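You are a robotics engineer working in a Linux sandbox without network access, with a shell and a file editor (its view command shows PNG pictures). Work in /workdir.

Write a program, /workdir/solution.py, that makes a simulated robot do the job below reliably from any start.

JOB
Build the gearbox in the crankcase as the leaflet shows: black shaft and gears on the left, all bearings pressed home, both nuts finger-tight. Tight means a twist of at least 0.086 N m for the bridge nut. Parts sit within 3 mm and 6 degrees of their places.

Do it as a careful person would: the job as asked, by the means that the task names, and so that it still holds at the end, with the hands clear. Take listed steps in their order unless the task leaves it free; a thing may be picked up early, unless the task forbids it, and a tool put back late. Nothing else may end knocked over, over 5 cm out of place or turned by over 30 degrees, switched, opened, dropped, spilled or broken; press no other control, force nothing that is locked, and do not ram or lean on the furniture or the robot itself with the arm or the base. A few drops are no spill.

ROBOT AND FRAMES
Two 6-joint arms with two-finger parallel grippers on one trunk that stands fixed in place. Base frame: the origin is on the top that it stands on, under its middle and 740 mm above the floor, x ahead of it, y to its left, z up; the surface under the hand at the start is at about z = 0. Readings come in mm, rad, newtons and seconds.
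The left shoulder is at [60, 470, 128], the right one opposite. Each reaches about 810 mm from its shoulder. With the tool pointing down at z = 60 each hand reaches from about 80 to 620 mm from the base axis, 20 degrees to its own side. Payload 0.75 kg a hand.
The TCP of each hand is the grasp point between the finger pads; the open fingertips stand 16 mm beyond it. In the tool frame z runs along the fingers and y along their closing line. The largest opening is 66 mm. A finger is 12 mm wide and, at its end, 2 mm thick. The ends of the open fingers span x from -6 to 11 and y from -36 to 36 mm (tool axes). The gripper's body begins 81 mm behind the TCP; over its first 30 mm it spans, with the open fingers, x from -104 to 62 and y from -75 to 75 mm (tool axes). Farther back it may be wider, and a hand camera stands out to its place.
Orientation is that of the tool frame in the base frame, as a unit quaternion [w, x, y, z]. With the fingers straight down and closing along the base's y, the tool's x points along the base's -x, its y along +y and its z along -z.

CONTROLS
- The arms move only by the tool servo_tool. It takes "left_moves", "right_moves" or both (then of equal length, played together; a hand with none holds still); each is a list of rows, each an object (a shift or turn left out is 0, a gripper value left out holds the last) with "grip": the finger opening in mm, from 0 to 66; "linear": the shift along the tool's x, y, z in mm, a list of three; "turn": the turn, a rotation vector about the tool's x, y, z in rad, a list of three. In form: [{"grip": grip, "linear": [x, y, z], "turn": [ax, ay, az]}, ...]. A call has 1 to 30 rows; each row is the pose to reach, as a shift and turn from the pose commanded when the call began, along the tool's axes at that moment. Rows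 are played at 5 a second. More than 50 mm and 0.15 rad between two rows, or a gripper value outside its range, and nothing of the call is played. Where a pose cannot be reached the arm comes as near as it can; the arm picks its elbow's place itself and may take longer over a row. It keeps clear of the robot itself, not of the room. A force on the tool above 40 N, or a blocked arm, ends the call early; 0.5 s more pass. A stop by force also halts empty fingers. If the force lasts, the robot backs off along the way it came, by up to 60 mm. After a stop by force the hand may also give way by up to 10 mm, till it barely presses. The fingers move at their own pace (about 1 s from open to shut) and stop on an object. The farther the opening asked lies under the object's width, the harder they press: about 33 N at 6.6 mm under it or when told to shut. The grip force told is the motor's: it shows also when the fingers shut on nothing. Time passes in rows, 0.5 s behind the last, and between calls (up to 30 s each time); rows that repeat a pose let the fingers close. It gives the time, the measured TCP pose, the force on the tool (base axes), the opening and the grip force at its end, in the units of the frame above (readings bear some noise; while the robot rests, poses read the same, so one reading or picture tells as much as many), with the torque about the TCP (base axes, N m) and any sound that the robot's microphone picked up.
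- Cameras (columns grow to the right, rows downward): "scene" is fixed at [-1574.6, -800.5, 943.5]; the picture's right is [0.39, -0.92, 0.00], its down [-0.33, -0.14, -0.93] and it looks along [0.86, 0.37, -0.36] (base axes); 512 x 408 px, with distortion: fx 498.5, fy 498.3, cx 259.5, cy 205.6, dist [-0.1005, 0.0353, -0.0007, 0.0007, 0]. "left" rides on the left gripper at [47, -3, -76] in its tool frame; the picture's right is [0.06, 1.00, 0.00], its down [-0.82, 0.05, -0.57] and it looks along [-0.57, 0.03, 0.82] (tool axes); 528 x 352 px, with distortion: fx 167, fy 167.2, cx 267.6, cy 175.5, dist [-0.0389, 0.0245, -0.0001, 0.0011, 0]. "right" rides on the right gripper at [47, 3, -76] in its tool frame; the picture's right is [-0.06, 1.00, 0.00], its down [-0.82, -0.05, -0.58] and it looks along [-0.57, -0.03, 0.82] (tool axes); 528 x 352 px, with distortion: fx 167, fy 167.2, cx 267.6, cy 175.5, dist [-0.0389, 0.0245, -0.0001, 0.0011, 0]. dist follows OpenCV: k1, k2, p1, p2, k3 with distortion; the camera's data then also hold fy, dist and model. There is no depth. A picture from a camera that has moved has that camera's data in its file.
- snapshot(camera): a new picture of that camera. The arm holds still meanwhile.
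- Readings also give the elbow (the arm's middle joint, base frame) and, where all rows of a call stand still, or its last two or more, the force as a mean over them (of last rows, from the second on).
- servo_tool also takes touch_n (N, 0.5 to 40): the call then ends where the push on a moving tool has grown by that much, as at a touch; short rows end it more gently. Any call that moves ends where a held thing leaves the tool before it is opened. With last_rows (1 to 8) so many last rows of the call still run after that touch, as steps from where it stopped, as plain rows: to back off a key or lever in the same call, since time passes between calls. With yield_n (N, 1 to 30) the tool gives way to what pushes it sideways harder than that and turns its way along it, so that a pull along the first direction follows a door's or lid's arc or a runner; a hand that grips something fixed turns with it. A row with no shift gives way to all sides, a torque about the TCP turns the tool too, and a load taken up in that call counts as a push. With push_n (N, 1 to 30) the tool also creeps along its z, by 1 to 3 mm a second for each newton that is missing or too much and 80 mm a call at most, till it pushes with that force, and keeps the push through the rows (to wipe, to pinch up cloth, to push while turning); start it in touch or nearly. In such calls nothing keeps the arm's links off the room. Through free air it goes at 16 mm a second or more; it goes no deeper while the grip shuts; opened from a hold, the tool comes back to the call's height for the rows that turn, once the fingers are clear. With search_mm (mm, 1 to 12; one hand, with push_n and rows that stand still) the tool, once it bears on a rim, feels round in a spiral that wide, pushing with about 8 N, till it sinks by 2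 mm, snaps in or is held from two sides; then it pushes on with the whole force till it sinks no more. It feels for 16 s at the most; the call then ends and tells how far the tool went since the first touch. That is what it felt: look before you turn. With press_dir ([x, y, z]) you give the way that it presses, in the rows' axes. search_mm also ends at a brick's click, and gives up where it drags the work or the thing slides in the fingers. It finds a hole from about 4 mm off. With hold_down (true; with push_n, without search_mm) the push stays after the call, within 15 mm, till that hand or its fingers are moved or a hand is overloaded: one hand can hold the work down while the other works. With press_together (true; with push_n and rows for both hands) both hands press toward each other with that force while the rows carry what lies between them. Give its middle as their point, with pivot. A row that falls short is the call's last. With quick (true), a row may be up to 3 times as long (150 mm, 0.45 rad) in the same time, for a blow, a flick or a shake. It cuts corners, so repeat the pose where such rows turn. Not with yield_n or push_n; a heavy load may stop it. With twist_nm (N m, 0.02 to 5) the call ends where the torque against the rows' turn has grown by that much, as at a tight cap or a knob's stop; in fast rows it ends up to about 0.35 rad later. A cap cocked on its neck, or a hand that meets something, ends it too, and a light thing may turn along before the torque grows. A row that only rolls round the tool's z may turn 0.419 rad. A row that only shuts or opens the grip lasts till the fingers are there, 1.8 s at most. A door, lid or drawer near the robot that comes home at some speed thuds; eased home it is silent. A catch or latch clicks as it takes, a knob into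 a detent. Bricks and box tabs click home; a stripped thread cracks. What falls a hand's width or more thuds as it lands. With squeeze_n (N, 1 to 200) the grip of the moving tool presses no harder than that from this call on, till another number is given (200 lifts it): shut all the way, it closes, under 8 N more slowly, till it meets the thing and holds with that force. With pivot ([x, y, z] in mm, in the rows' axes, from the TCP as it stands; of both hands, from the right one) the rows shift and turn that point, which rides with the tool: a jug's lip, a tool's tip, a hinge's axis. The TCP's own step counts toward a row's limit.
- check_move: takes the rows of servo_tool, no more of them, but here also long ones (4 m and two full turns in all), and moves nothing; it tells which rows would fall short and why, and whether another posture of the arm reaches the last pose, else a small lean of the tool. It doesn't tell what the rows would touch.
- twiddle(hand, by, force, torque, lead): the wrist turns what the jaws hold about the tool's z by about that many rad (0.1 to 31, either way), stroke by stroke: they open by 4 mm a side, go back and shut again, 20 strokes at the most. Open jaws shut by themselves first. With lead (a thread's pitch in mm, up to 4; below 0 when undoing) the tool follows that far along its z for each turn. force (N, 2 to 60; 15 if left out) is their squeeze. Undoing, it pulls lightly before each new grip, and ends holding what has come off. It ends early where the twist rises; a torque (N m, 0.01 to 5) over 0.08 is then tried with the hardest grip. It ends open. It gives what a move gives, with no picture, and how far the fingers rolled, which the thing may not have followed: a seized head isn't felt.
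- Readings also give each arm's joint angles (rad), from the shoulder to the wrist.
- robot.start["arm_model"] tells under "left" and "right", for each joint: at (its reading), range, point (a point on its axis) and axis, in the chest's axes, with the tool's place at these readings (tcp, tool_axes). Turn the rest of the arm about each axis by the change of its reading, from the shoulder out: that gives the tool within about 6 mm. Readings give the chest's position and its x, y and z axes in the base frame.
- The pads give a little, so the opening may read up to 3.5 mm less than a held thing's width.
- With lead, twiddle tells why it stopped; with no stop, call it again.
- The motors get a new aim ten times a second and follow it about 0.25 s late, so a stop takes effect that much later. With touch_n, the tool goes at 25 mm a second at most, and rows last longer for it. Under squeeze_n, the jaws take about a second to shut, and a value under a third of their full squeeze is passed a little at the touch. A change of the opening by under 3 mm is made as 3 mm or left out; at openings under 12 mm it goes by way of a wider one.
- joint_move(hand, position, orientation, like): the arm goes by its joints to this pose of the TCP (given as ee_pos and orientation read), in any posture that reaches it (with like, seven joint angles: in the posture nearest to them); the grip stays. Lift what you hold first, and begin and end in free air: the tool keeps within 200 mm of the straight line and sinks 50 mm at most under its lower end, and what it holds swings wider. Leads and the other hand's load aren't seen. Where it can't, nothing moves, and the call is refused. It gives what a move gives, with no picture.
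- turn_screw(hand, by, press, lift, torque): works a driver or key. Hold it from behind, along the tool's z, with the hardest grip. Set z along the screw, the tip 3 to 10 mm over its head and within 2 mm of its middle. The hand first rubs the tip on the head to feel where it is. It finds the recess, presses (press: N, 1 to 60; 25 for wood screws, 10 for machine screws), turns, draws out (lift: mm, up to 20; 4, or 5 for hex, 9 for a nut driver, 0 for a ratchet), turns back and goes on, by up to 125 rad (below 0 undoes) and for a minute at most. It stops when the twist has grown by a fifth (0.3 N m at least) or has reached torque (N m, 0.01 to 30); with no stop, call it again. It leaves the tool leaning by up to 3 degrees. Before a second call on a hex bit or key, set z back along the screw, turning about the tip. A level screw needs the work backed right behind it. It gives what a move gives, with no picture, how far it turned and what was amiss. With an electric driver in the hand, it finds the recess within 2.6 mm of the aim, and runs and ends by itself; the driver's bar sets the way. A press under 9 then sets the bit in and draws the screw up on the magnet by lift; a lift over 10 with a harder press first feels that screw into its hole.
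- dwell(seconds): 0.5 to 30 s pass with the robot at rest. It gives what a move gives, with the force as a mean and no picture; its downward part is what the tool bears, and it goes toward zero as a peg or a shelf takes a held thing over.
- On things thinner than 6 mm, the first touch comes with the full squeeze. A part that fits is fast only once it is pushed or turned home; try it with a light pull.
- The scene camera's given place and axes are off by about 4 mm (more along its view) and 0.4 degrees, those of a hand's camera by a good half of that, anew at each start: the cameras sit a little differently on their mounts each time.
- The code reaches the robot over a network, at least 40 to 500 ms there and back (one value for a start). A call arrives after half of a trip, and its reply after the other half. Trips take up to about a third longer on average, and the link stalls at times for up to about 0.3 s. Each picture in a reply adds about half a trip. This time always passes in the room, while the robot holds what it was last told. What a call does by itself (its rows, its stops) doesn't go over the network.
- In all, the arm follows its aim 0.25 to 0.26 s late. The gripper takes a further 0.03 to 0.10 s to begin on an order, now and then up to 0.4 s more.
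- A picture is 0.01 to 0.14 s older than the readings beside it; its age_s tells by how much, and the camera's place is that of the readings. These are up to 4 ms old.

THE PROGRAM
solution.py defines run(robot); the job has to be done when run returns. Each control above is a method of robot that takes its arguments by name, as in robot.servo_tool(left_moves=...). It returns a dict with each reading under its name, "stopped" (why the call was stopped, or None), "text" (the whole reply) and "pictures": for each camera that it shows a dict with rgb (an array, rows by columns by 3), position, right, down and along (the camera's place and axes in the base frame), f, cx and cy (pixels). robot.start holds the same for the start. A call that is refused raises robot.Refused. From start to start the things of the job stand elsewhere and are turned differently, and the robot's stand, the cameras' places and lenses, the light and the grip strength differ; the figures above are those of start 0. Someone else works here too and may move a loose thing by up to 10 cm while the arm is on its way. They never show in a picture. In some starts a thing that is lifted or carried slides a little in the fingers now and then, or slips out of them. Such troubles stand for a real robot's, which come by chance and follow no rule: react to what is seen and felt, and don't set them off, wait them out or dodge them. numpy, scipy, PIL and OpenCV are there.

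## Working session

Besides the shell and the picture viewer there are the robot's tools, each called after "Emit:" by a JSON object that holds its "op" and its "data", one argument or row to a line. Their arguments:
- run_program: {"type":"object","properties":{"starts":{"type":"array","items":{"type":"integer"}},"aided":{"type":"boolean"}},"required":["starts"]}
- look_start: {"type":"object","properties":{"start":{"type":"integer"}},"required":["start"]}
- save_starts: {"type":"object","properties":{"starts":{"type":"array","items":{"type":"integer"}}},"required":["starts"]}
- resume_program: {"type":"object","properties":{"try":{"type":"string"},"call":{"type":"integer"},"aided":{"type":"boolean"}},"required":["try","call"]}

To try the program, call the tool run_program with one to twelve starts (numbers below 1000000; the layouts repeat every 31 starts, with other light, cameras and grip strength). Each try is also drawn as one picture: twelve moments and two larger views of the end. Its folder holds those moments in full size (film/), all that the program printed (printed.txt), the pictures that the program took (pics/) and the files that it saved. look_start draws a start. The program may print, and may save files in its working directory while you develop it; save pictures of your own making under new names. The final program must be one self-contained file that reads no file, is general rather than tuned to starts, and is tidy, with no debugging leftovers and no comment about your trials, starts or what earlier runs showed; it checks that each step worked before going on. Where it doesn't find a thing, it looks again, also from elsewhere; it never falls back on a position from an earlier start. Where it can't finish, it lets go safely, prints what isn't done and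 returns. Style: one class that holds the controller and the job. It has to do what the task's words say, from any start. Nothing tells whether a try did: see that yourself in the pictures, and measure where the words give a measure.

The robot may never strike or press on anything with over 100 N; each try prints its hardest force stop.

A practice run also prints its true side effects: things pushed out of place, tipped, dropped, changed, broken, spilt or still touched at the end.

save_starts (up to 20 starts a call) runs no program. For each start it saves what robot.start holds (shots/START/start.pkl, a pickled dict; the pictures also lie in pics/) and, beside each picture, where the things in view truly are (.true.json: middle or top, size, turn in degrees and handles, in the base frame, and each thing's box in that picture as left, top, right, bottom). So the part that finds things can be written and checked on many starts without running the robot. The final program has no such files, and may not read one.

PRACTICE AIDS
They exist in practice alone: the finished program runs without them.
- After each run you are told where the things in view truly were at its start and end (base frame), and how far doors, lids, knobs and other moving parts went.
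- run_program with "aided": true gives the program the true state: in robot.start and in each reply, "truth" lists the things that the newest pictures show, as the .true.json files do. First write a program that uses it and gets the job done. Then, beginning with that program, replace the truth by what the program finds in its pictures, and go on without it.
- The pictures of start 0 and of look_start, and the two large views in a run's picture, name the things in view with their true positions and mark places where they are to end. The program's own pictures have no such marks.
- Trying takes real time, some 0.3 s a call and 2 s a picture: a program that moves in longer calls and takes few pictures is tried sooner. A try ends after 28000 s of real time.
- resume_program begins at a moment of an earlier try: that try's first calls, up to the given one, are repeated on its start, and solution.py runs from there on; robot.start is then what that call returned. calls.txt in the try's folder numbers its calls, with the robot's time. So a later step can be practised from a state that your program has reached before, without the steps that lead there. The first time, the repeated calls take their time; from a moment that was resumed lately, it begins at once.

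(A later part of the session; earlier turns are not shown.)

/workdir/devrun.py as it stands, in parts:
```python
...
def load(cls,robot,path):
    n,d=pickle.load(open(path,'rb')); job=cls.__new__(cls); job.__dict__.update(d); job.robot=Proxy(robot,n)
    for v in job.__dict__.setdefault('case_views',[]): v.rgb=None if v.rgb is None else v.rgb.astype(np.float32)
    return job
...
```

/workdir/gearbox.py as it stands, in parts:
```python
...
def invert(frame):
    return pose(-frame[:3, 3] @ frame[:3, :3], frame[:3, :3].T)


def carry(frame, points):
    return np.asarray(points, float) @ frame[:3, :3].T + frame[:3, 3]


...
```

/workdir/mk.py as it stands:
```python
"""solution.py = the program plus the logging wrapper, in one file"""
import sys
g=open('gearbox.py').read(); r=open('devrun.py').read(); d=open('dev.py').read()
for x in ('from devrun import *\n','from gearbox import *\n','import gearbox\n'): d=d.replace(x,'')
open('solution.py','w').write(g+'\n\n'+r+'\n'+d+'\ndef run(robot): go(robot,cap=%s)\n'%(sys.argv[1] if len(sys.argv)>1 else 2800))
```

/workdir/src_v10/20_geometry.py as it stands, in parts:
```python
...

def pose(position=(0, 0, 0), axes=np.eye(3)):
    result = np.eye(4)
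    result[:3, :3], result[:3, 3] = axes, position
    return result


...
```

View /workdir/v/a.png

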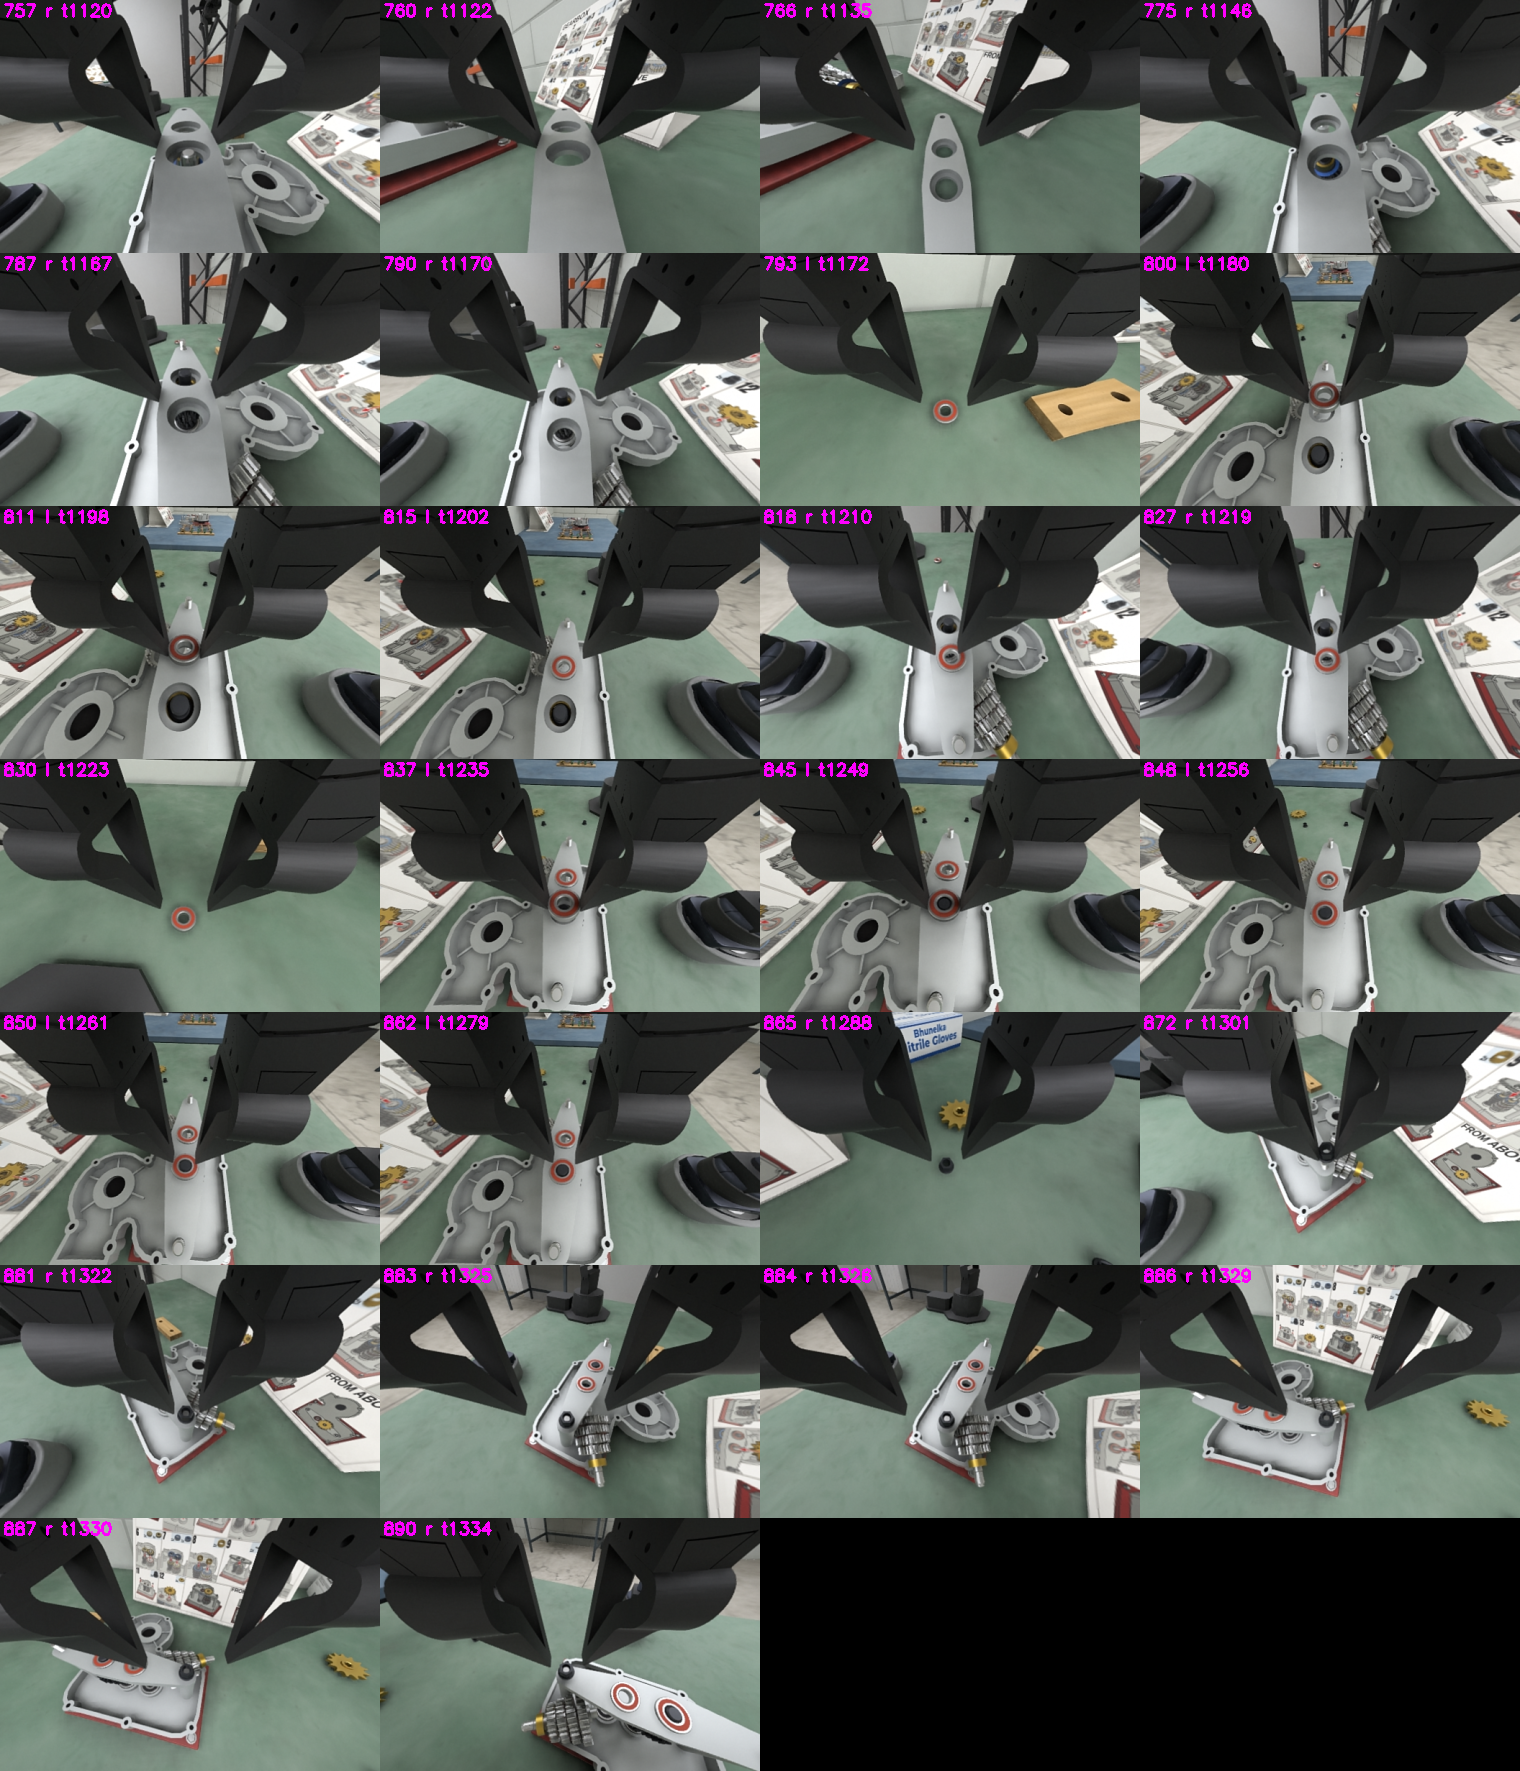

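```bash
cd /workdir; cat > near.py <<'EOF'
"""near.py RUN x y z lo hi n : crops of the program's pictures that show a point best"""
import sys,glob,os,json,cv2,numpy as np
a=sys.argv; run=a[1]; P=np.array(a[2:5],float); lo,hi,N=map(int,a[5:8]); half=int(a[8]) if len(a)>8 else 90; L=[]
for f in glob.glob(f'runs/{run}/pics/*.json'):
    n=int(os.path.basename(f).split('_')[0]); d=json.load(open(f))
    if not lo<=n<=hi or 'scene' in f: continue
    v=P-d['position']; c=np.array([v@d['right'],v@d['down'],v@d['along']])
    if c[2]<20: continue
    u=c[:2]/c[2]*d['f']+(d['cx'],d['cy'])
    if 40<u[0]<490 and 30<u[1]<320 and not (u[1]>190 and abs(u[0]-264)>40): L.append((np.linalg.norm(v),n,f,u))
L=sorted(sorted(L)[:N*2][::2],key=lambda e:e[1]); ims=[]; S=180/half
for dist,n,f,u in L:
    im=cv2.warpAffine(cv2.imread(f[:-5]+'.png'),np.float32([[S,0,(half-u[0])*S],[0,S,(half-u[1])*S]]),(360,360),flags=cv2.INTER_CUBIC)
    im=np.ascontiguousarray(im[::-1,::-1]); cv2.putText(im,'%d %s d%.0f'%(n,os.path.basename(f).split('_')[1][0],dist),(3,16),0,.55,(255,0,255),2); ims.append(im)
ims+=[np.zeros_like(ims[0])]*(-len(ims)%4)
cv2.imwrite(a[9] if len(a)>9 else 'v/a.png',np.vstack([np.hstack(ims[i:i+4]) for i in range(0,len(ims),4)]))
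EOF
python3 near.py 061_start20 498 227 11 0 400 4 110 v/a1.png; python3 near.py 061_start26 498 204 11 0 400 4 110 v/a2.png; python3 near.py 061_start22 173 -445 5 0 1500 4 110 v/a3.png; python3 -c "
import cv2,numpy as np
cv2.imwrite('v/a.png',np.vstack([cv2.imread('v/a%d.png'%i) for i in (1,2,3)]))"; cat src/20* src/25*
```

```text
def unit(vector):
    return vector / np.linalg.norm(vector, axis=-1, keepdims=True)


def turn(vector):
    return cv2.Rodrigues(np.asarray(vector, float))[0]


def turn_vector(matrix):
    return Rotation.from_matrix(matrix).as_rotvec()


def pose(position=(0, 0, 0), axes=np.eye(3)):
    result = np.eye(4)
    result[:3, :3], result[:3, 3] = axes, position
    return result


def square(axes):
    u, _, vt = np.linalg.svd(np.array(axes, float).T)
    return u @ vt


def invert(frame):
    return pose(-frame[:3, 3] @ frame[:3, :3], frame[:3, :3].T)


def carry(frame, points):
    return np.asarray(points, float) @ frame[:3, :3].T + frame[:3, 3]


def shifted(frame, shift):
    return pose(frame[:3, 3] + shift, frame[:3, :3])


def nudged(frame, twist):
    """The frame, shifted by twist[:3] and turned about its own origin by twist[3:] (base axes)."""
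    return pose(frame[:3, 3] + twist[:3], turn(twist[3:]) @ frame[:3, :3])


def difference(goal, frame):
    return np.r_[goal[:3, 3] - frame[:3, 3], turn_vector(goal[:3, :3] @ frame[:3, :3].T)]


def tool_pose(position, yaw, lean=0.0):
    """Fingers down, the camera looking along yaw; a positive lean points the fingers that way, too."""
    return pose(position, turn(Z * yaw) @ turn(-Y * lean) @ DOWN)


def wrap(angle, period=2 * np.pi):
    return (angle + period / 2) % period - period / 2


def circle(count):
    angles = np.arange(count) * 2 * np.pi / count
    return np.c_[np.cos(angles), np.sin(angles), np.zeros(count)]


def grid(centre, half, step):
    steps = np.arange(-round(half / step), round(half / step) + 1) * step
    return np.asarray(centre, float) + np.stack(np.meshgrid(steps, steps, [0.0], indexing="ij"), -1)[:, :, 0]


def chain(arm, angles):
    """The tool's pose at these joint angles, and each joint's axis and a point on it."""
    rotation, shift, axes, points = np.eye(3), np.zeros(3), [], []
    for axis, point, angle in zip(arm.axes, arm.points, angles - arm.zero):
        axes.append(rotation @ axis)
        points.append(rotation @ point + shift)
        rotation = rotation @ turn(axis * angle)
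        shift = points[-1] - rotation @ point
    return pose(shift, rotation) @ arm.tool, np.array(axes), np.array(points)


def twists(axes, points, at):
    return np.c_[np.cross(axes, at - points), axes].T


def solve_chain(arm, goal, angles):
    """The joint angles near the given ones that reach the goal, or None."""
    angles = np.array(angles, float)
    for _ in range(25):
        tool, axes, points = chain(arm, angles)
        error = difference(goal, tool)
        if np.abs(error[:3]).max() < .005 and np.abs(error[3:]).max() < 2e-5:
            return angles
        step = np.linalg.lstsq(twists(axes, points, tool[:3, 3]), error, rcond=None)[0]
        angles += step / max(1, np.abs(step).max() / .5)
    return None


def mounting(arm):
    """Where the arm's foot truly stands, against where it is said to."""
    tilt = turn(np.r_[arm.calibration[3:5], 0])
    return pose(arm.calibration[:3] + arm.shoulder - tilt @ arm.shoulder, tilt)


def true_tool(arm, angles):
    return mounting(arm) @ chain(arm, angles + arm.calibration[5:11])[0]


def true_mount(arm):
    return arm.mount @ pose(arm.calibration[11:14], turn(arm.calibration[14:]))


def true_camera(arm, angles):
    """The hand camera's pose, and how it moves with each figure of the calibration."""
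    foot = mounting(arm)
    tool, axes, points = chain(arm, angles + arm.calibration[5:11])
    camera = foot @ tool @ true_mount(arm)
    slopes = np.zeros((6, len(arm.calibration)))
    slopes[:3, :3] = np.eye(3)
    slopes[:, 3:5] = twists(np.eye(3)[:2], carry(foot, arm.shoulder), camera[:3, 3])
    slopes[:, 5:11] = twists(axes @ foot[:3, :3].T, carry(foot, points), camera[:3, 3])
    slopes[:3, 11:14] = slopes[3:, 14:] = camera[:3, :3]
    return camera, slopes


def joint_angles(arm, goal, stretch=0.0):
    """The readings at which the tool truly has this pose, or None where it is out of the arm's easy reach."""
    goal = invert(mounting(arm)) @ goal
    wrist = carry(goal, -WRIST * Z) - arm.shoulder
    if np.linalg.norm(wrist) > REACH + stretch:
        return None
    seed = np.array([np.arctan2(wrist[1], wrist[0]) * arm.axes[0, 2], .2, 1.3, 0, 1.6, 0])
    tool, axes, _ = chain(arm, seed)
    seed[5] = np.arctan2(np.cross(tool[:3, 1], goal[:3, 1]) @ axes[5], tool[:3, 1] @ goal[:3, 1])
    angles = solve_chain(arm, goal, seed)
    if angles is None:
        return None
    angles -= arm.calibration[5:11]
    room = np.minimum(angles - arm.limits[:, 0], arm.limits[:, 1] - angles)
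    return angles if room.min() > .14 - stretch / 150 else None


def rows_between(arm, start, goal, stride):
    """How many rows a move between two sets of joint angles needs."""
    tools = [chain(arm, angles)[0] for angles in np.linspace(start, goal, 5)]
    steps = np.array([difference(after, before) for before, after in zip(tools, tools[1:])]) * 4
    return 1 + int(max(np.linalg.norm(steps[:, :3], axis=1).max() / stride,
                       np.linalg.norm(steps[:, 3:], axis=1).max() / .135))


def strain(arm, angles):
    """Grows as the arm stretches and its wrist twists, where it moves less exactly."""
    wrist = chain(arm, angles)[2][4] - arm.shoulder
    return (max(0, np.linalg.norm(wrist) - 440) / 90) ** 2 + .08 * angles[5] ** 2 + .3 * angles[3] ** 2


def heading(frame):
    return np.arctan2(frame[1, 0], frame[0, 0])


def tilt_of(frame):
    return np.arccos(np.clip(frame[2, 2], -1, 1))


def lies(frame):
    return frame[2, 2] < .7


def opening(site):
    return min(OPEN, PARTS[site.name].width + (7 if site.slant else 12))


def thing_of(name, frame, floor=None, rise=HOVER, slant=False, vague=False):
    """A part where it lies. floor: what the fingertips stay over. rise: how far it has to be lifted.
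    slant: whether the hand comes and goes along its own axis, to get under what overhangs.
    vague: whether its outline does not show there, so that it may lie the other way round."""
    return Record(name=name, frame=frame, floor=floor, rise=rise, slant=slant, vague=vague)


def solid(frame, radius, height, length=0.0, width=0.0):
    """A body under the frame's origin: an upright cylinder, drawn out along x by length and along y by width."""
    return np.r_[invert(frame @ pose(-Z * height / 2))[:3].ravel(), length / 2, width / 2, height / 2, radius]


def sections(kind):
    """(radius, top, bottom) of each section of a part, as depths under its top."""
    return [(radius, top, bottom) for (_, top), (radius, bottom) in zip([(0, 0)] + kind.profile, kind.profile)]


def solids_of(kind, frame):
    return [solid(frame @ pose(-Z * top), radius, bottom - top, kind.length) for radius, top, bottom in sections(kind)]


def case_solids(case):
    """The crankcase's wall, its floor, and what stands on them."""
    posts = [(x, y, RIM_Z, 7) for x, y in BOLT_HOLES] + [(*CRANK[:2], FLOOR_Z, 50), (*CRANK, 29)]
    for side in (1, -1):
        posts += [(0, side * SEAT_Y, SEAT_Z - 3, 20), (0, side * STUD_Y, PILLAR_Z, 10), (0, side * STUD_Y, STUD_Z, 4)]
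    found = [solid(case @ pose((x, y, top)), radius, top) for x, y, top, radius in posts]
    found += [solid(case @ pose((x, y, top)), radius, top, *size) for x, y, top, radius, *size in CASE_SLABS]
    for start, end in zip(CASE_WALL, np.roll(CASE_WALL, 1, 0)):
        frame = pose((*(start + end) / 2, RIM_Z), turn(Z * np.arctan2(*(end - start)[::-1])))
        found.append(solid(case @ frame, 3.5, RIM_Z, np.linalg.norm(end - start)))
    return found


def posts_of(case):
    """The tops of the two shafts and the two studs."""
    return carry(case, [(0, y, STUD_Z) for y in (-STUD_Y, -SEAT_Y, SEAT_Y, STUD_Y)])


def gaps_from(points, solids):
    """For each solid, the points' distances from it."""
    frames = solids[:, :12].reshape(-1, 3, 4)
    over = np.abs(frames[..., :3] @ points.reshape(-1, 3).T + frames[..., 3:]) - solids[:, 12:15, None]
    aside, above = np.hypot(*np.maximum(over[:, :2], 0).transpose(1, 0, 2)) - solids[:, 15:], over[:, 2]
    gaps = np.hypot(np.maximum(aside, 0), np.maximum(above, 0)) + np.minimum(np.maximum(aside, above), 0)
    return gaps.reshape(len(solids), *points.shape[:-1])


def gaps_to(points, solids):
    """Each point's distance from the nearest solid."""
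    return gaps_from(points, np.asarray(solids)).min(0)


def clearance(balls, solids):
    """The least gap between balls (x, y, z, radius) and solids."""
    return (gaps_to(balls[:, :3], solids) - balls[:, 3]).min()


def middle(kind, frame):
    return carry(frame, -Z * kind.height / 2)


def lowest(kind, frame):
    """The height of a part's lowest point."""
    drop = max(depth * frame[2, 2] + radius * np.hypot(*frame[2, :2])
               for radius, *ends in sections(kind) for depth in ends)
    return frame[2, 3] - drop - abs(frame[2, 0]) * kind.length / 2


def resting(kind, point, yaw=0.0, tilt=0.0):
    """The pose of a part whose middle is over the point and whose lowest point is level with it."""
    frame = pose(point, turn(Z * yaw) @ turn(Y * tilt)) @ pose(Z * kind.height / 2)
    return shifted(frame, Z * (point[2] - lowest(kind, frame)))


def side_tilt(kind):
    """The tilt at which a part lies on its side."""
    return min(np.radians(range(75, 106)), key=lambda tilt: middle(kind, resting(kind, 0 * Z, 0, tilt))[2])


def reversible(kind):
    return kind.profile[0][0] == kind.profile[-1][0]


def righted(kind, frame):
    """The same pose of a part, given with the upper face as its top if both are alike, and with a level y axis."""
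    centre = pose(middle(kind, frame), frame[:3, :3])
    if reversible(kind) and frame[2, 2] < 0:
        centre = centre @ pose(axes=turn(X * np.pi))
    if not kind.length:
        centre[:3, :3] = turn(Z * np.arctan2(centre[1, 2], centre[0, 2])) @ turn(Y * tilt_of(centre))
    return centre @ pose(Z * kind.height / 2)


def bedded(kind, point, yaw, solids):
    """The lowest pose of a shaft that lies over a point of the crankcase's floor, across whatever stands there."""
    frames = [resting(kind, (*point[:2], FLOOR_Z + up), yaw, side_tilt(kind) + tilt)
              for up in range(0, 20, 2) for tilt in (0, .1, -.1, .2, -.2)]
    return min(frames, key=lambda frame: middle(kind, frame)[2]
               - 3 * min(0, 2 + clearance(carry_balls(frame, balls_of(kind)), solids)))


def stances(kind):
    """All the ways in which a part may be turned, as poses with its middle at the origin."""
    step = min(.4, 9 / np.hypot(kind.radius + kind.length / 2, kind.height / 2))
    if kind.length:
        angles = product(np.arange(0, 3.1, step), (0, .2, -.2), (0, .4, -.4))
    else:
        most = np.pi / 2 if reversible(kind) else np.pi
        angles = [(yaw, tilt, 0) for tilt in np.linspace(0, most, 1 + round(most / step))
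                  for yaw in np.linspace(0, 2 * np.pi, max(1, round(2 * np.pi * np.sin(tilt) / step)), endpoint=False)]
    return [pose(axes=Rotation.from_euler("ZYX", turns).as_matrix()) @ pose(Z * kind.height / 2) for turns in angles]


def fingers(width):
    """The corners of the two fingers in the tool's frame."""
    one = FINGER + Y * width / 2
    return np.array([one, one * (1, -1, 1)])


def tip_height(tool, width):
    return carry(tool, fingers(width))[..., 2].min()


def grip_pose(kind, frame, yaw, way, floor=None):
    """The tool's pose with the pads on a part's axis, and how far it had to be raised to keep them off the floor."""
    tool = frame @ tool_pose(-Z * way.depth, yaw, way.lean) @ pose((-kind.pad, 0, -TIP))
    lift = (floor or max(0, lowest(kind, frame))) + 1.5 - tip_height(tool, kind.width)
    return shifted(tool, Z * max(lift, -3 if lies(frame) else 0)), max(lift, 0)


def offset_of(step, frame):
    """A part's pose against the step's place, or None where it is not on the way into it."""
    offset = invert(step.frame) @ frame
    aside = np.hypot(*middle(PARTS[step.name], offset)[:2])
    return offset if aside < 3 and -3 < offset[2, 3] < step.entry + 4 else None


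def toppled(thing):
    """Whether a part that is to lie flat is on its side or its head."""
    return lies(thing.frame) and "shaft" not in thing.name


def way_out(site, tool):
    """The direction in which a part is lifted from its site."""
    return -tool[:3, 2] / max(.6, -tool[2, 2]) if site.slant else Z


def carry_balls(frame, balls):
    return np.c_[carry(frame, balls[:, :3]), balls[:, 3]]


def hand_balls(width):
    """Balls that fill the gripper, in the tool's frame."""
    cuts, balls = FINGER.reshape(-1, 4, 3)[::-1], []
    for z in (15, 10, 4, -4, -14, -28, -44, -62):
        x0, y0, x1, y1 = (np.interp(z, cuts[:, 0, 2], cuts[:, corner, axis]) for corner in (0, 3) for axis in (0, 1))
        radius = (y1 - y0) / 2
        balls += [(x, side * (width + y0 + y1) / 2, z, radius)
                  for x in np.linspace(x0 + radius, x1 - radius, 4) for side in (1, -1)]
    return np.r_[balls, BODY]


def balls_of(kind):
    """Balls that fill a part, in its own frame."""
    balls = []
    for radius, top, bottom in sections(kind):
        size = min(radius, (bottom - top) / 2)
        balls += [(*(point + (x, 0, -depth)), size) for point in circle(12 if size < radius else 1) * (radius - size)
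                  for x in np.linspace(-kind.length / 2, kind.length / 2, 1 + int(kind.length / 20))
                  for depth in np.linspace(top + size, bottom - size, 1 + int((bottom - top) / 13))]
    return np.array(balls)


def arm_balls(arm, angles, hand):
    """The hand's balls and those of the forearm, in the base frame."""
    tool, _, points = chain(arm, angles + arm.calibration[5:11])
    forearm = np.c_[np.linspace(points[2], points[4], 6)[1:-1], np.full(4, 40.0)]
    return carry_balls(mounting(arm), np.r_[carry_balls(tool, hand), forearm])
```

View /workdir/v/a.png

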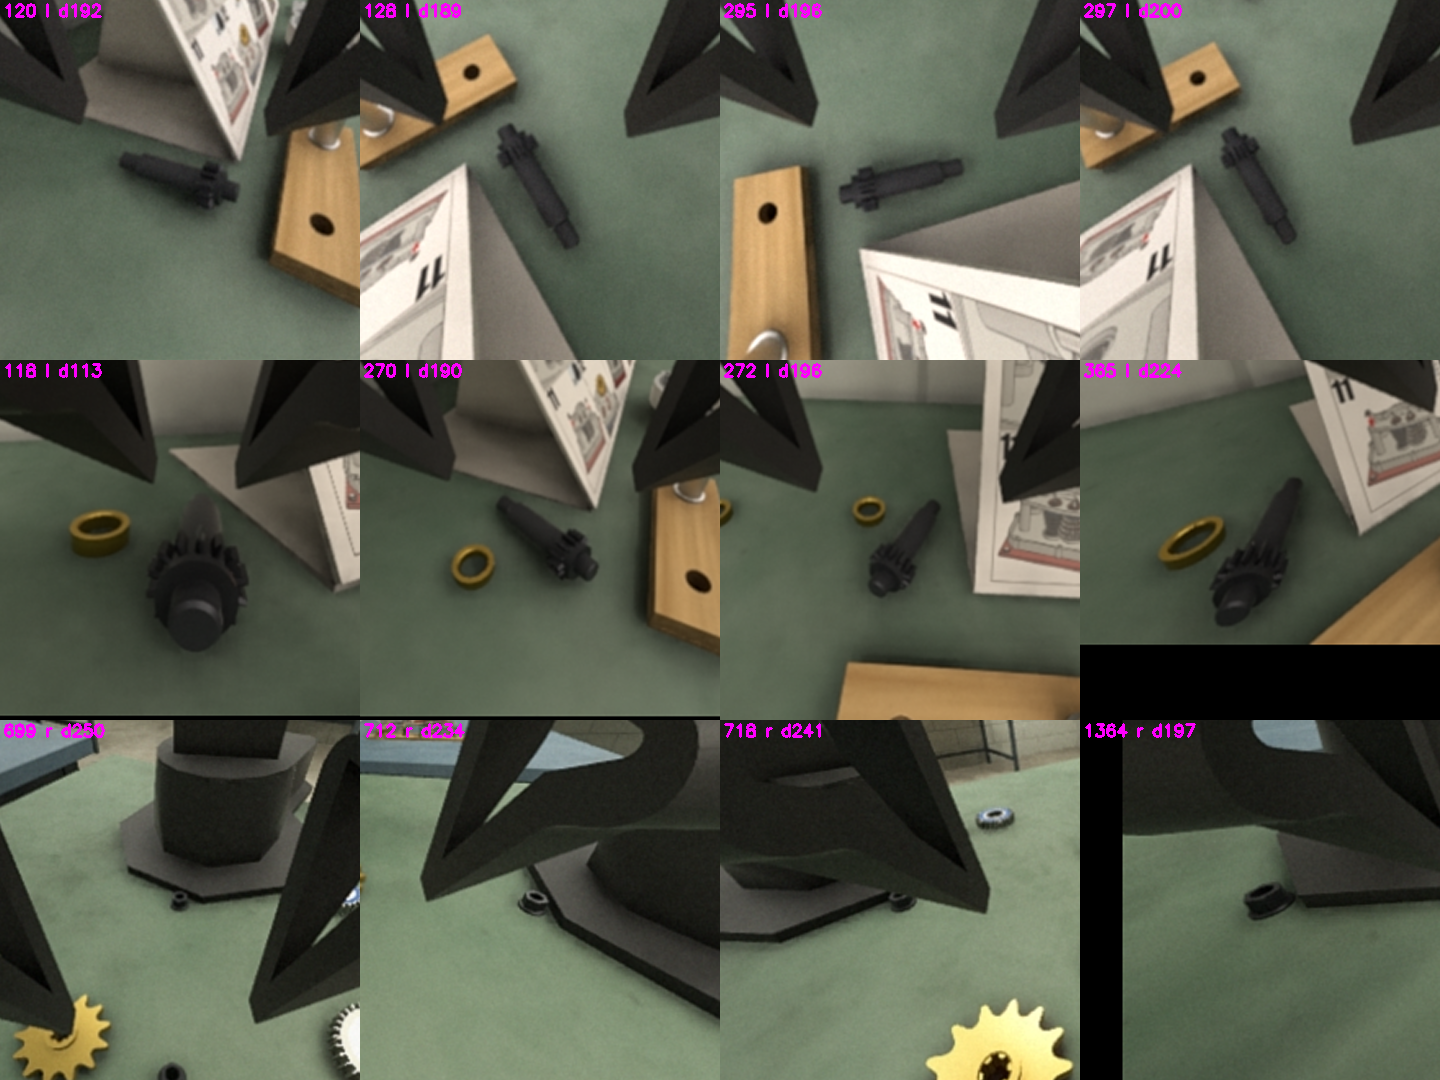

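```bash
cd /workdir; cat devrun.py; python3 mk.py 420
```

```text
"""dev wrapper: logs every call, pickles state for resume."""
import numpy as np, pickle, time, os, json, traceback
np.set_printoptions(linewidth=200,suppress=True,precision=2)
LOG=open('log.txt','w')
def log(*a): print(*a,file=LOG,flush=True)
class Proxy:
    def __init__(s,robot,n=0): s._r=robot; s.start=robot.start; s.Refused=robot.Refused; s.n=n; s.texts=open('texts.txt','w'); s.t=0; s.truth=robot.start.get('truth')
    def __getattr__(s,name):
        f=getattr(s._r,name)
        def g(**kw):
            s.n+=1
            try: r=f(**kw)
            except s.Refused as e:
                log(s.n,'REFUSED',name,e); raise
            s.t=r.get('t',s.t)
            if r.get('truth'): s.truth=r['truth']
            print('###',s.n,name,{k:(len(v) if k.endswith('moves') else v) for k,v in kw.items()},'\n',r['text'],file=s.texts,flush=True)
            if r.get('stopped'): log(s.n,'STOPPED',name,r['stopped'])
            return r
        return g
def save(job,tag=''):
    d={k:v for k,v in job.__dict__.items() if k not in('robot','reply')}
    d['case_views']=[type(v)(**dict(v.__dict__,rgb=v.rgb.astype(np.uint8) if 'output' in tag or tag=='drop' else None,colours=None,clear=None)) for v in job.case_views]
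    pickle.dump((job.robot.n,d),open(f'state_{job.robot.n:04d}.pkl','wb')); log(job.robot.n,'STATE',tag,'t=%.0f'%job.robot.t)
def load(cls,robot,path):
    n,d=pickle.load(open(path,'rb')); job=cls.__new__(cls); job.__dict__.update(d); job.robot=Proxy(robot,n)
    for v in job.__dict__.setdefault('case_views',[]): v.rgb=None if v.rgb is None else v.rgb.astype(np.float32)
    return job
def keep_views(job):
    """store every view (small) for offline work"""
    os.makedirs('views',exist_ok=True); cls=type(job); look=cls.look
    def look2(s,arm):
        v=look(s,arm)
        pickle.dump(dict(n=s.robot.n,side=arm.side,angles=v.angles,camera=v.camera,lens=v.lens,rgb=v.rgb.astype(np.uint8),width=arm.width,arm=arm,others=[a.angles for a in s.arms],case=s.case,screens=v.screens,truth=s.robot.truth),open(f'views/{s.robot.n:04d}.pkl','wb'))
        return v
    cls.look=look2
```

Emit:
{"op": "run_program", "data": {
  "starts": [20,26,22],
  "aided": true
}}

```text
start 20: the program ran to its end; ended at 423 s after 136 calls; force stops 0; side effects: none; picture: runs/062_start20/film.png
truly, at the start (base frame, mm): main shaft middle [498.0, 227.0, 11.0], turned -96.0 degrees; output shaft middle [405.0, 161.0, 56.0], turned -94.0 degrees; white ringed silver gear middle [35.0, -185.0, 6.0], turned 107.0 degrees; red ringed black gear middle [204.0, 102.0, 6.0], turned 116.0 degrees; red ringed silver gear middle [326.0, -249.0, 6.0], turned -174.0 degrees; yellow ringed black gear middle [173.0, 310.0, 6.0], turned 136.0 degrees; yellow ringed silver gear middle [137.0, -122.0, 6.0], turned 68.0 degrees; blue ringed black gear middle [147.0, 24.0, 6.0], turned 142.0 degrees; blue ringed silver gear middle [126.0, -322.0, 6.0], turned 178.0 degrees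; brass spacer middle [349.0, 318.0, 4.0], turned -110.0 degrees; brass spacer middle [202.0, 385.0, 4.0], turned 119.0 degrees; bearing bridge middle [407.0, -164.0, 5.0], turned 98.0 degrees; front sprocket middle [408.0, -494.0, 6.0], turned -10.0 degrees; large bearing middle [319.0, 126.0, 5.0], turned -177.0 degrees; large bearing middle [198.0, 202.0, 5.0], turned -69.0 degrees; small bearing middle [254.0, 254.0, 4.0], turned -86.0 degrees
truly, at the end (base frame, mm): main shaft middle [498.0, 227.0, 11.0], turned -96.0 degrees; output shaft middle [405.0, 161.0, 56.0], turned -94.0 degrees; white ringed silver gear middle [35.0, -185.0, 6.0], turned 107.0 degrees; red ringed black gear middle [204.0, 102.0, 6.0], turned 116.0 degrees; red ringed silver gear middle [326.0, -249.0, 6.0], turned -174.0 degrees; yellow ringed black gear middle [173.0, 310.0, 6.0], turned 136.0 degrees; yellow ringed silver gear middle [137.0, -122.0, 6.0], turned 68.0 degrees; blue ringed black gear middle [147.0, 24.0, 6.0], turned 142.0 degrees; blue ringed silver gear middle [126.0, -322.0, 6.0], turned 178.0 degrees; bearing bridge middle [407.0, -164.0, 5.0], turned 98.0 degrees; front sprocket middle [408.0, -494.0, 6.0], turned -10.0 degrees; large bearing middle [319.0, 126.0, 5.0], turned -177.0 degrees; large bearing middle [198.0, 202.0, 5.0], turned -69.0 degrees; bridge nut middle [451.0, -378.0, 5.0], turned 136.0 degrees; bridge nut middle [261.0, -404.0, 5.0], turned -144.0 degrees; shaft board middle [408.0, 196.0, 8.0], turned -94.0 degrees
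Trouble: the fingers could not get round the main shaft.
^^^^^^^^
  File "solution.py", line 1196, in steer
    stopped = self.shift(arm, goal, via=via, **options)
  File "solution.py", line 1191, in shift
    return self.play(arm, [*via, start + lead, angles + load + lead], **options)
           ~~~~~~~~~^^^^^^^^^^^^^^^^^^^^^^^^^^^^^^^^^^^^^^^^^^^^^^^^^^^^^^^^^^^^
  File "solution.py", line 1162, in play
    stopped = self.call("servo_tool", **{arm.side + "_moves": rows}, **options)
  File "solution.py", line 2189, in call
    if s.robot.t>s.cap: raise SystemExit('time cap')
                        ^^^^^^^^^^^^^^^^^^^^^^^^^^^^
SystemExit: time cap

start 26: the program ran to its end; ended at 428 s after 126 calls; force stops 0; side effects: none; picture: runs/062_start26/film.png
truly, at the start (base frame, mm): main shaft middle [498.0, 204.0, 12.0], turned 63.0 degrees; output shaft middle [406.0, 135.0, 56.0], turned -90.0 degrees; white ringed silver gear middle [198.0, -299.0, 6.0], turned -11.0 degrees; red ringed black gear middle [214.0, 223.0, 6.0], turned 133.0 degrees; red ringed silver gear middle [299.0, -203.0, 6.0], turned -141.0 degrees; yellow ringed black gear middle [140.0, 308.0, 6.0], turned -54.0 degrees; yellow ringed silver gear middle [178.0, -195.0, 6.0], turned -30.0 degrees; blue ringed black gear middle [130.0, 122.0, 6.0], turned 71.0 degrees; blue ringed silver gear middle [72.0, -272.0, 6.0], turned -47.0 degrees; brass spacer middle [516.0, 353.0, 4.0], turned -26.0 degrees; bearing bridge middle [449.0, -406.0, 5.0], turned 135.0 degrees; front sprocket middle [152.0, 18.0, 6.0], turned 134.0 degrees; large bearing middle [324.0, 126.0, 5.0], turned 168.0 degrees; large bearing middle [311.0, 200.0, 5.0], turned -108.0 degrees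; small bearing middle [317.0, 268.0, 4.0], turned -83.0 degrees; bridge nut middle [343.0, -298.0, 5.0], turned -175.0 degrees
truly, at the end (base frame, mm): main shaft middle [498.0, 204.0, 12.0], turned 63.0 degrees; output shaft middle [406.0, 135.0, 56.0], turned -90.0 degrees; white ringed silver gear middle [198.0, -299.0, 6.0], turned -11.0 degrees; red ringed black gear middle [214.0, 223.0, 6.0], turned 133.0 degrees; red ringed silver gear middle [299.0, -203.0, 6.0], turned -141.0 degrees; yellow ringed black gear middle [140.0, 308.0, 6.0], turned -54.0 degrees; yellow ringed silver gear middle [178.0, -195.0, 6.0], turned -30.0 degrees; blue ringed black gear middle [130.0, 122.0, 6.0], turned 71.0 degrees; blue ringed silver gear middle [72.0, -272.0, 6.0], turned -47.0 degrees; brass spacer middle [516.0, 353.0, 4.0], turned -26.0 degrees; bearing bridge middle [449.0, -406.0, 5.0], turned 135.0 degrees; front sprocket middle [152.0, 18.0, 6.0], turned 134.0 degrees; large bearing middle [324.0, 126.0, 5.0], turned 168.0 degrees; large bearing middle [311.0, 200.0, 5.0], turned -108.0 degrees; small bearing middle [317.0, 268.0, 4.0], turned -83.0 degrees; small bearing middle [224.0, 300.0, 4.0], turned -150.0 degrees
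Trouble: the main shaft is not where it was.
^^^^^^^^
  File "solution.py", line 1196, in steer
    stopped = self.shift(arm, goal, via=via, **options)
  File "solution.py", line 1191, in shift
    return self.play(arm, [*via, start + lead, angles + load + lead], **options)
           ~~~~~~~~~^^^^^^^^^^^^^^^^^^^^^^^^^^^^^^^^^^^^^^^^^^^^^^^^^^^^^^^^^^^^
  File "solution.py", line 1162, in play
    stopped = self.call("servo_tool", **{arm.side + "_moves": rows}, **options)
  File "solution.py", line 2189, in call
    if s.robot.t>s.cap: raise SystemExit('time cap')
                        ^^^^^^^^^^^^^^^^^^^^^^^^^^^^
SystemExit: time cap

start 22: the program ran to its end; ended at 423 s after 166 calls; force stops 0; side effects: none; picture: runs/062_start22/film.png
truly, at the start (base frame, mm): main shaft middle [366.0, 205.0, 42.0], turned 96.0 degrees; output shaft middle [454.0, 159.0, 56.0], turned -88.0 degrees; white ringed silver gear middle [219.0, -270.0, 6.0], turned -81.0 degrees; red ringed silver gear middle [315.0, -259.0, 6.0], turned -120.0 degrees; yellow ringed black gear middle [252.0, 300.0, 6.0], turned -174.0 degrees; yellow ringed silver gear middle [54.0, -111.0, 6.0], turned -22.0 degrees; bearing bridge middle [422.0, -221.0, 5.0], turned -75.0 degrees; front sprocket middle [320.0, -438.0, 6.0], turned -83.0 degrees; large bearing middle [394.0, 95.0, 5.0], turned -89.0 degrees; large bearing middle [270.0, 213.0, 5.0], turned 133.0 degrees; small bearing middle [313.0, 146.0, 4.0], turned 24.0 degrees; bridge nut middle [302.0, -368.0, 5.0], turned -174.0 degrees; small bearing middle [322.0, 404.0, 4.0], turned -57.0 degrees; bridge nut middle [173.0, -445.0, 5.0], turned -4.0 degrees; shaft board middle [453.0, 194.0, 8.0],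 turned -88.0 degrees; box of nitrile gloves middle [656.0, -580.0, 33.0], turned -95.0 degrees
truly, at the end (base frame, mm): main shaft middle [366.0, 205.0, 42.0], turned 96.0 degrees; output shaft middle [454.0, 159.0, 56.0], turned -88.0 degrees; white ringed silver gear middle [219.0, -270.0, 6.0], turned -81.0 degrees; red ringed silver gear middle [315.0, -259.0, 6.0], turned -120.0 degrees; yellow ringed silver gear middle [54.0, -111.0, 6.0], turned -22.0 degrees; bearing bridge middle [422.0, -221.0, 5.0], turned -75.0 degrees; front sprocket middle [320.0, -438.0, 6.0], turned -83.0 degrees; small bearing middle [313.0, 146.0, 4.0], turned 24.0 degrees; bridge nut middle [302.0, -368.0, 5.0], turned -174.0 degrees; small bearing middle [322.0, 404.0, 4.0], turned -57.0 degrees; bridge nut middle [173.0, -445.0, 5.0], turned -4.0 degrees; shaft board middle [453.0, 194.0, 8.0], turned -88.0 degrees; leaflet middle [599.0, -19.0, 133.0], turned -90.0 degrees; box of nitrile gloves middle [656.0, -580.0, 33.0], turned -95.0 degrees
^^^^^^^^
  File "solution.py", line 1196, in steer
    stopped = self.shift(arm, goal, via=via, **options)
  File "solution.py", line 1191, in shift
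    return self.play(arm, [*via, start + lead, angles + load + lead], **options)
           ~~~~~~~~~^^^^^^^^^^^^^^^^^^^^^^^^^^^^^^^^^^^^^^^^^^^^^^^^^^^^^^^^^^^^
  File "solution.py", line 1162, in play
    stopped = self.call("servo_tool", **{arm.side + "_moves": rows}, **options)
  File "solution.py", line 2189, in call
    if s.robot.t>s.cap: raise SystemExit('time cap')
                        ^^^^^^^^^^^^^^^^^^^^^^^^^^^^
SystemExit: time cap
```

```bash
cd /workdir; for s in 20 26 22; do echo "== $s"; grep -v -E "^ +(red|blue|yellow|white|large|small)|^  |Traceback|^Sys" runs/062_start$s/log.txt | cut -c1-330 | head -40;  grep -E "^     (main|out|board|nut|spac)" runs/062_start$s/log.txt; done; python3 - <<'EOF'
import pickle,glob
from gearbox import *
np.set_printoptions(precision=1,suppress=True,linewidth=200)
for s in (20,26,22):
    for f in sorted(glob.glob(f'runs/062_start{s}/state_*.pkl'))[:1]:
        n,d=pickle.load(open(f,'rb'))
        for w in d['walls']:
            F=invert(np.r_[w[:12].reshape(3,4),[[0,0,0,1]]]); foot=carry(F,[(0,y*w[13],-w[14]) for y in(-1,1)]); print(s,n,'wall foot',foot.ravel(),'size',w[12:])
EOF
```

```text
== 20
89 t=217 EXPLORED cpu 73 case [278.4 -48.3   0. ] missing []
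89 STATE ('clear_fallen', 'output shaft', -21) t=217
89 t=217 BEGIN clear_fallen output shaft -21
89 t=217 OK clear_fallen output shaft -21 cpu 0 
89 STATE ('clear_fallen', 'main shaft', 21) t=217
89 t=217 BEGIN clear_fallen main shaft 21
102 t=279   strays 89 main shaft [498.2 231.7  11. ] 18 cpu 13 1.21  [497.9 230.9  11.4] tilt 98 yaw -2 ; 0.88  [479.4 231.9  38.7] tilt 12 yaw 4 ; 0.74  [500.5 230.9  21. ] tilt 64 yaw 178 TRUE [([498.0, 227.0, 11.0], 97, -96.0)]
109 t=309   sink to -1.3 of -8.0 [0.1 0.7 7. ] [1.8 0.4]
111 t=314 FAILURE the fingers could not get round the main shaft [([498.0, 227.0, 11.0], 97, -96.0)]
111 t=314 BEGIN clear_fallen main shaft 21
111 t=314 OK clear_fallen main shaft 21 cpu 0 
111 t=314   scan main shaft 1
113 t=319   look_at [498.2 231.7   0. ] left
115 t=327   look_at [498.2 231.7   0. ] left
118 t=338   look_at [498.2 231.7   0. ] left
118 t=338   scan main shaft 27
120 t=348   look_at [320.   0.   0.] left
122 t=355   look_at [320.   0.   0.] left
125 t=368   look_at [ 320. -170.    0.] right
127 t=379   look_at [ 320. -170.    0.] right
130 t=392   look_at [490.   0.   0.] left
132 t=402   look_at [490.   0.   0.] left
134 t=412   look_at [150.   0.   0.] left
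136 t=422   look_at [150.   0.   0.] left

136 t=422 END
136 STATE end t=422
     board [407.9 199.3   8. ] tilt 0 yaw 86
     main shaft [498.2 231.7  11. ] tilt 97 yaw -1
     output shaft [405.7 164.7  56. ] tilt 0 yaw -0
     spacer [348.5 320.3   4. ] tilt 0 yaw -0
     spacer [199.3 387.    4. ] tilt 0 yaw 0
     nut [ 457.9 -374.8    5. ] tilt 0 yaw 0
     nut [ 267.6 -402.2    5. ] tilt 0 yaw 0
== 26
89 t=229 EXPLORED cpu 70 case [276.1 -48.5   0. ] missing []
89 STATE ('clear_fallen', 'output shaft', -21) t=229
89 t=229 BEGIN clear_fallen output shaft -21
89 t=229 OK clear_fallen output shaft -21 cpu 0 
89 STATE ('clear_fallen', 'main shaft', 21) t=229
89 t=229 BEGIN clear_fallen main shaft 21
89 t=229 take left main shaft [495.2 207.8  11.3] tilt 98 yaw -24 grip yaw 0.00 lean 2.50
92 t=268 FAILURE the main shaft is not where it was [([498.0, 204.0, 12.0], 97, 63.0)]
92 t=268 BEGIN clear_fallen main shaft 21
92 t=268 OK clear_fallen main shaft 21 cpu 0 
92 t=268   scan main shaft 1
94 t=272   look_at [495.2 207.8   0. ] left
96 t=280   look_at [495.2 207.8   0. ] left
99 t=293   look_at [495.2 207.8   0. ] left
99 t=293   scan main shaft 27
101 t=304   look_at [320.   0.   0.] left
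103 t=312   look_at [320.   0.   0.] left
106 t=326   look_at [ 320. -170.    0.] right
108 t=337   look_at [ 320. -170.    0.] right
111 t=350   look_at [490.   0.   0.] left
113 t=360   look_at [490.   0.   0.] left
115 t=370   look_at [150.   0.   0.] left
117 t=382   look_at [150.   0.   0.] left
120 t=397   look_at [ 490. -170.    0.] right
122 t=406   look_at [ 490. -170.    0.] right
124 t=417   look_at [ 150. -170.    0.] right
126 t=428   look_at [ 150. -170.    0.] right

126 t=428 END
126 STATE end t=428
     board [403.9 172.4   8. ] tilt 0 yaw 91
     main shaft [495.2 207.8  11.3] tilt 98 yaw -24
     output shaft [404.4 137.9  56. ] tilt 0 yaw 0
     spacer [513.2 356.9   4. ] tilt 0 yaw -0
     spacer [525.6 240.2   4. ] tilt 0 yaw 0
     nut [ 259.4 -386.3    5. ] tilt 0 yaw -0
     nut [ 345.9 -296.3    5. ] tilt 0 yaw -0
== 22
89 t=212 EXPLORED cpu 62 case [275.  -51.7   0. ] missing ['nut']
89 STATE ('clear_fallen', 'output shaft', -21) t=212
89 t=212 BEGIN clear_fallen output shaft -21
89 t=212 OK clear_fallen output shaft -21 cpu 0 
89 STATE ('clear_fallen', 'main shaft', 21) t=212
89 t=212 BEGIN clear_fallen main shaft 21
89 t=212 OK clear_fallen main shaft 21 cpu 0 
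89 t=212   scan nut 2
92 t=246   look_at [ 404.8 -758.7    0. ] right
94 t=250   look_at [ 404.8 -758.7    0. ] right
97 t=258   look_at [ 404.8 -758.7    0. ] right
99 t=262   look_at [ 473.6 -755.3    0. ] right
101 t=266   look_at [ 473.6 -755.3    0. ] right
104 t=274   look_at [ 473.6 -755.3    0. ] right
104 t=274   scan nut 27
107 t=282   look_at [320.   0.   0.] left
109 t=286   look_at [320.   0.   0.] left
112 t=295   look_at [ 320. -170.    0.] right
114 t=299   look_at [ 320. -170.    0.] right
117 t=306   look_at [490.   0.   0.] left
119 t=311   look_at [490.   0.   0.] left
121 t=316   look_at [150.   0.   0.] left
124 t=326   look_at [150.   0.   0.] left
127 t=335   look_at [ 490. -170.    0.] right
129 t=340   look_at [ 490. -170.    0.] right
131 t=345   look_at [ 150. -170.    0.] right
133 t=350   look_at [ 150. -170.    0.] right
136 t=356   look_at [320. 170.   0.] left
138 t=361   look_at [320. 170.   0.] left
140 t=365   look_at [490. 170.   0.] left
142 t=370   look_at [490. 170.   0.] left
144 t=374   look_at [150. 170.   0.] left
146 t=378   look_at [150. 170.   0.] left
149 t=386   look_at [ 320. -340.    0.] right
151 t=390   look_at [ 320. -340.    0.] right
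153 t=394   look_at [ 490. -340.    0.] right
155 t=399   look_at [ 490. -340.    0.] right
157 t=404   look_at [ 150. -340.    0.] right
159 t=408   look_at [ 150. -340.    0.] right
162 t=414   look_at [320. 340.   0.] left
     board [453.9 190.6   8. ] tilt 0 yaw 92
     main shaft [367.  202.1  41.5] tilt 0 yaw -0
     output shaft [454.9 155.8  56. ] tilt 0 yaw 0
     spacer [ 90.7 225.6   4. ] tilt 0 yaw -0
     spacer [ 70.4 345.3   4. ] tilt 0 yaw 0
     nut [ 298.2 -369.9    5. ] tilt 0 yaw 0
20 89 wall foot [ 641.4 -716.    -8.2  626.6 -471.5   -8.2] size [ 27.5 122.5 155.    5. ]
20 89 wall foot [ 490.9 -227.5   -8.2  490.9  217.5   -8.2] size [ 27.5 222.5 155.    5. ]
26 89 wall foot [ 639.2 -716.3   -8.2  626.4 -471.6   -8.2] size [ 27.5 122.5 155.    5. ]
26 89 wall foot [ 500.6 -246.8   -8.2  488.1  178.    -8.2] size [ 27.5 212.5 155.    5. ]
22 89 wall foot [ 620.4 -717.5   -8.2  620.4 -482.5   -8.2] size [ 27.5 117.5 155.    5. ]
22 89 wall foot [ 530.4 -237.5   -8.2  530.4  187.5   -8.2] size [ 27.5 212.5 155.    5. ]
```

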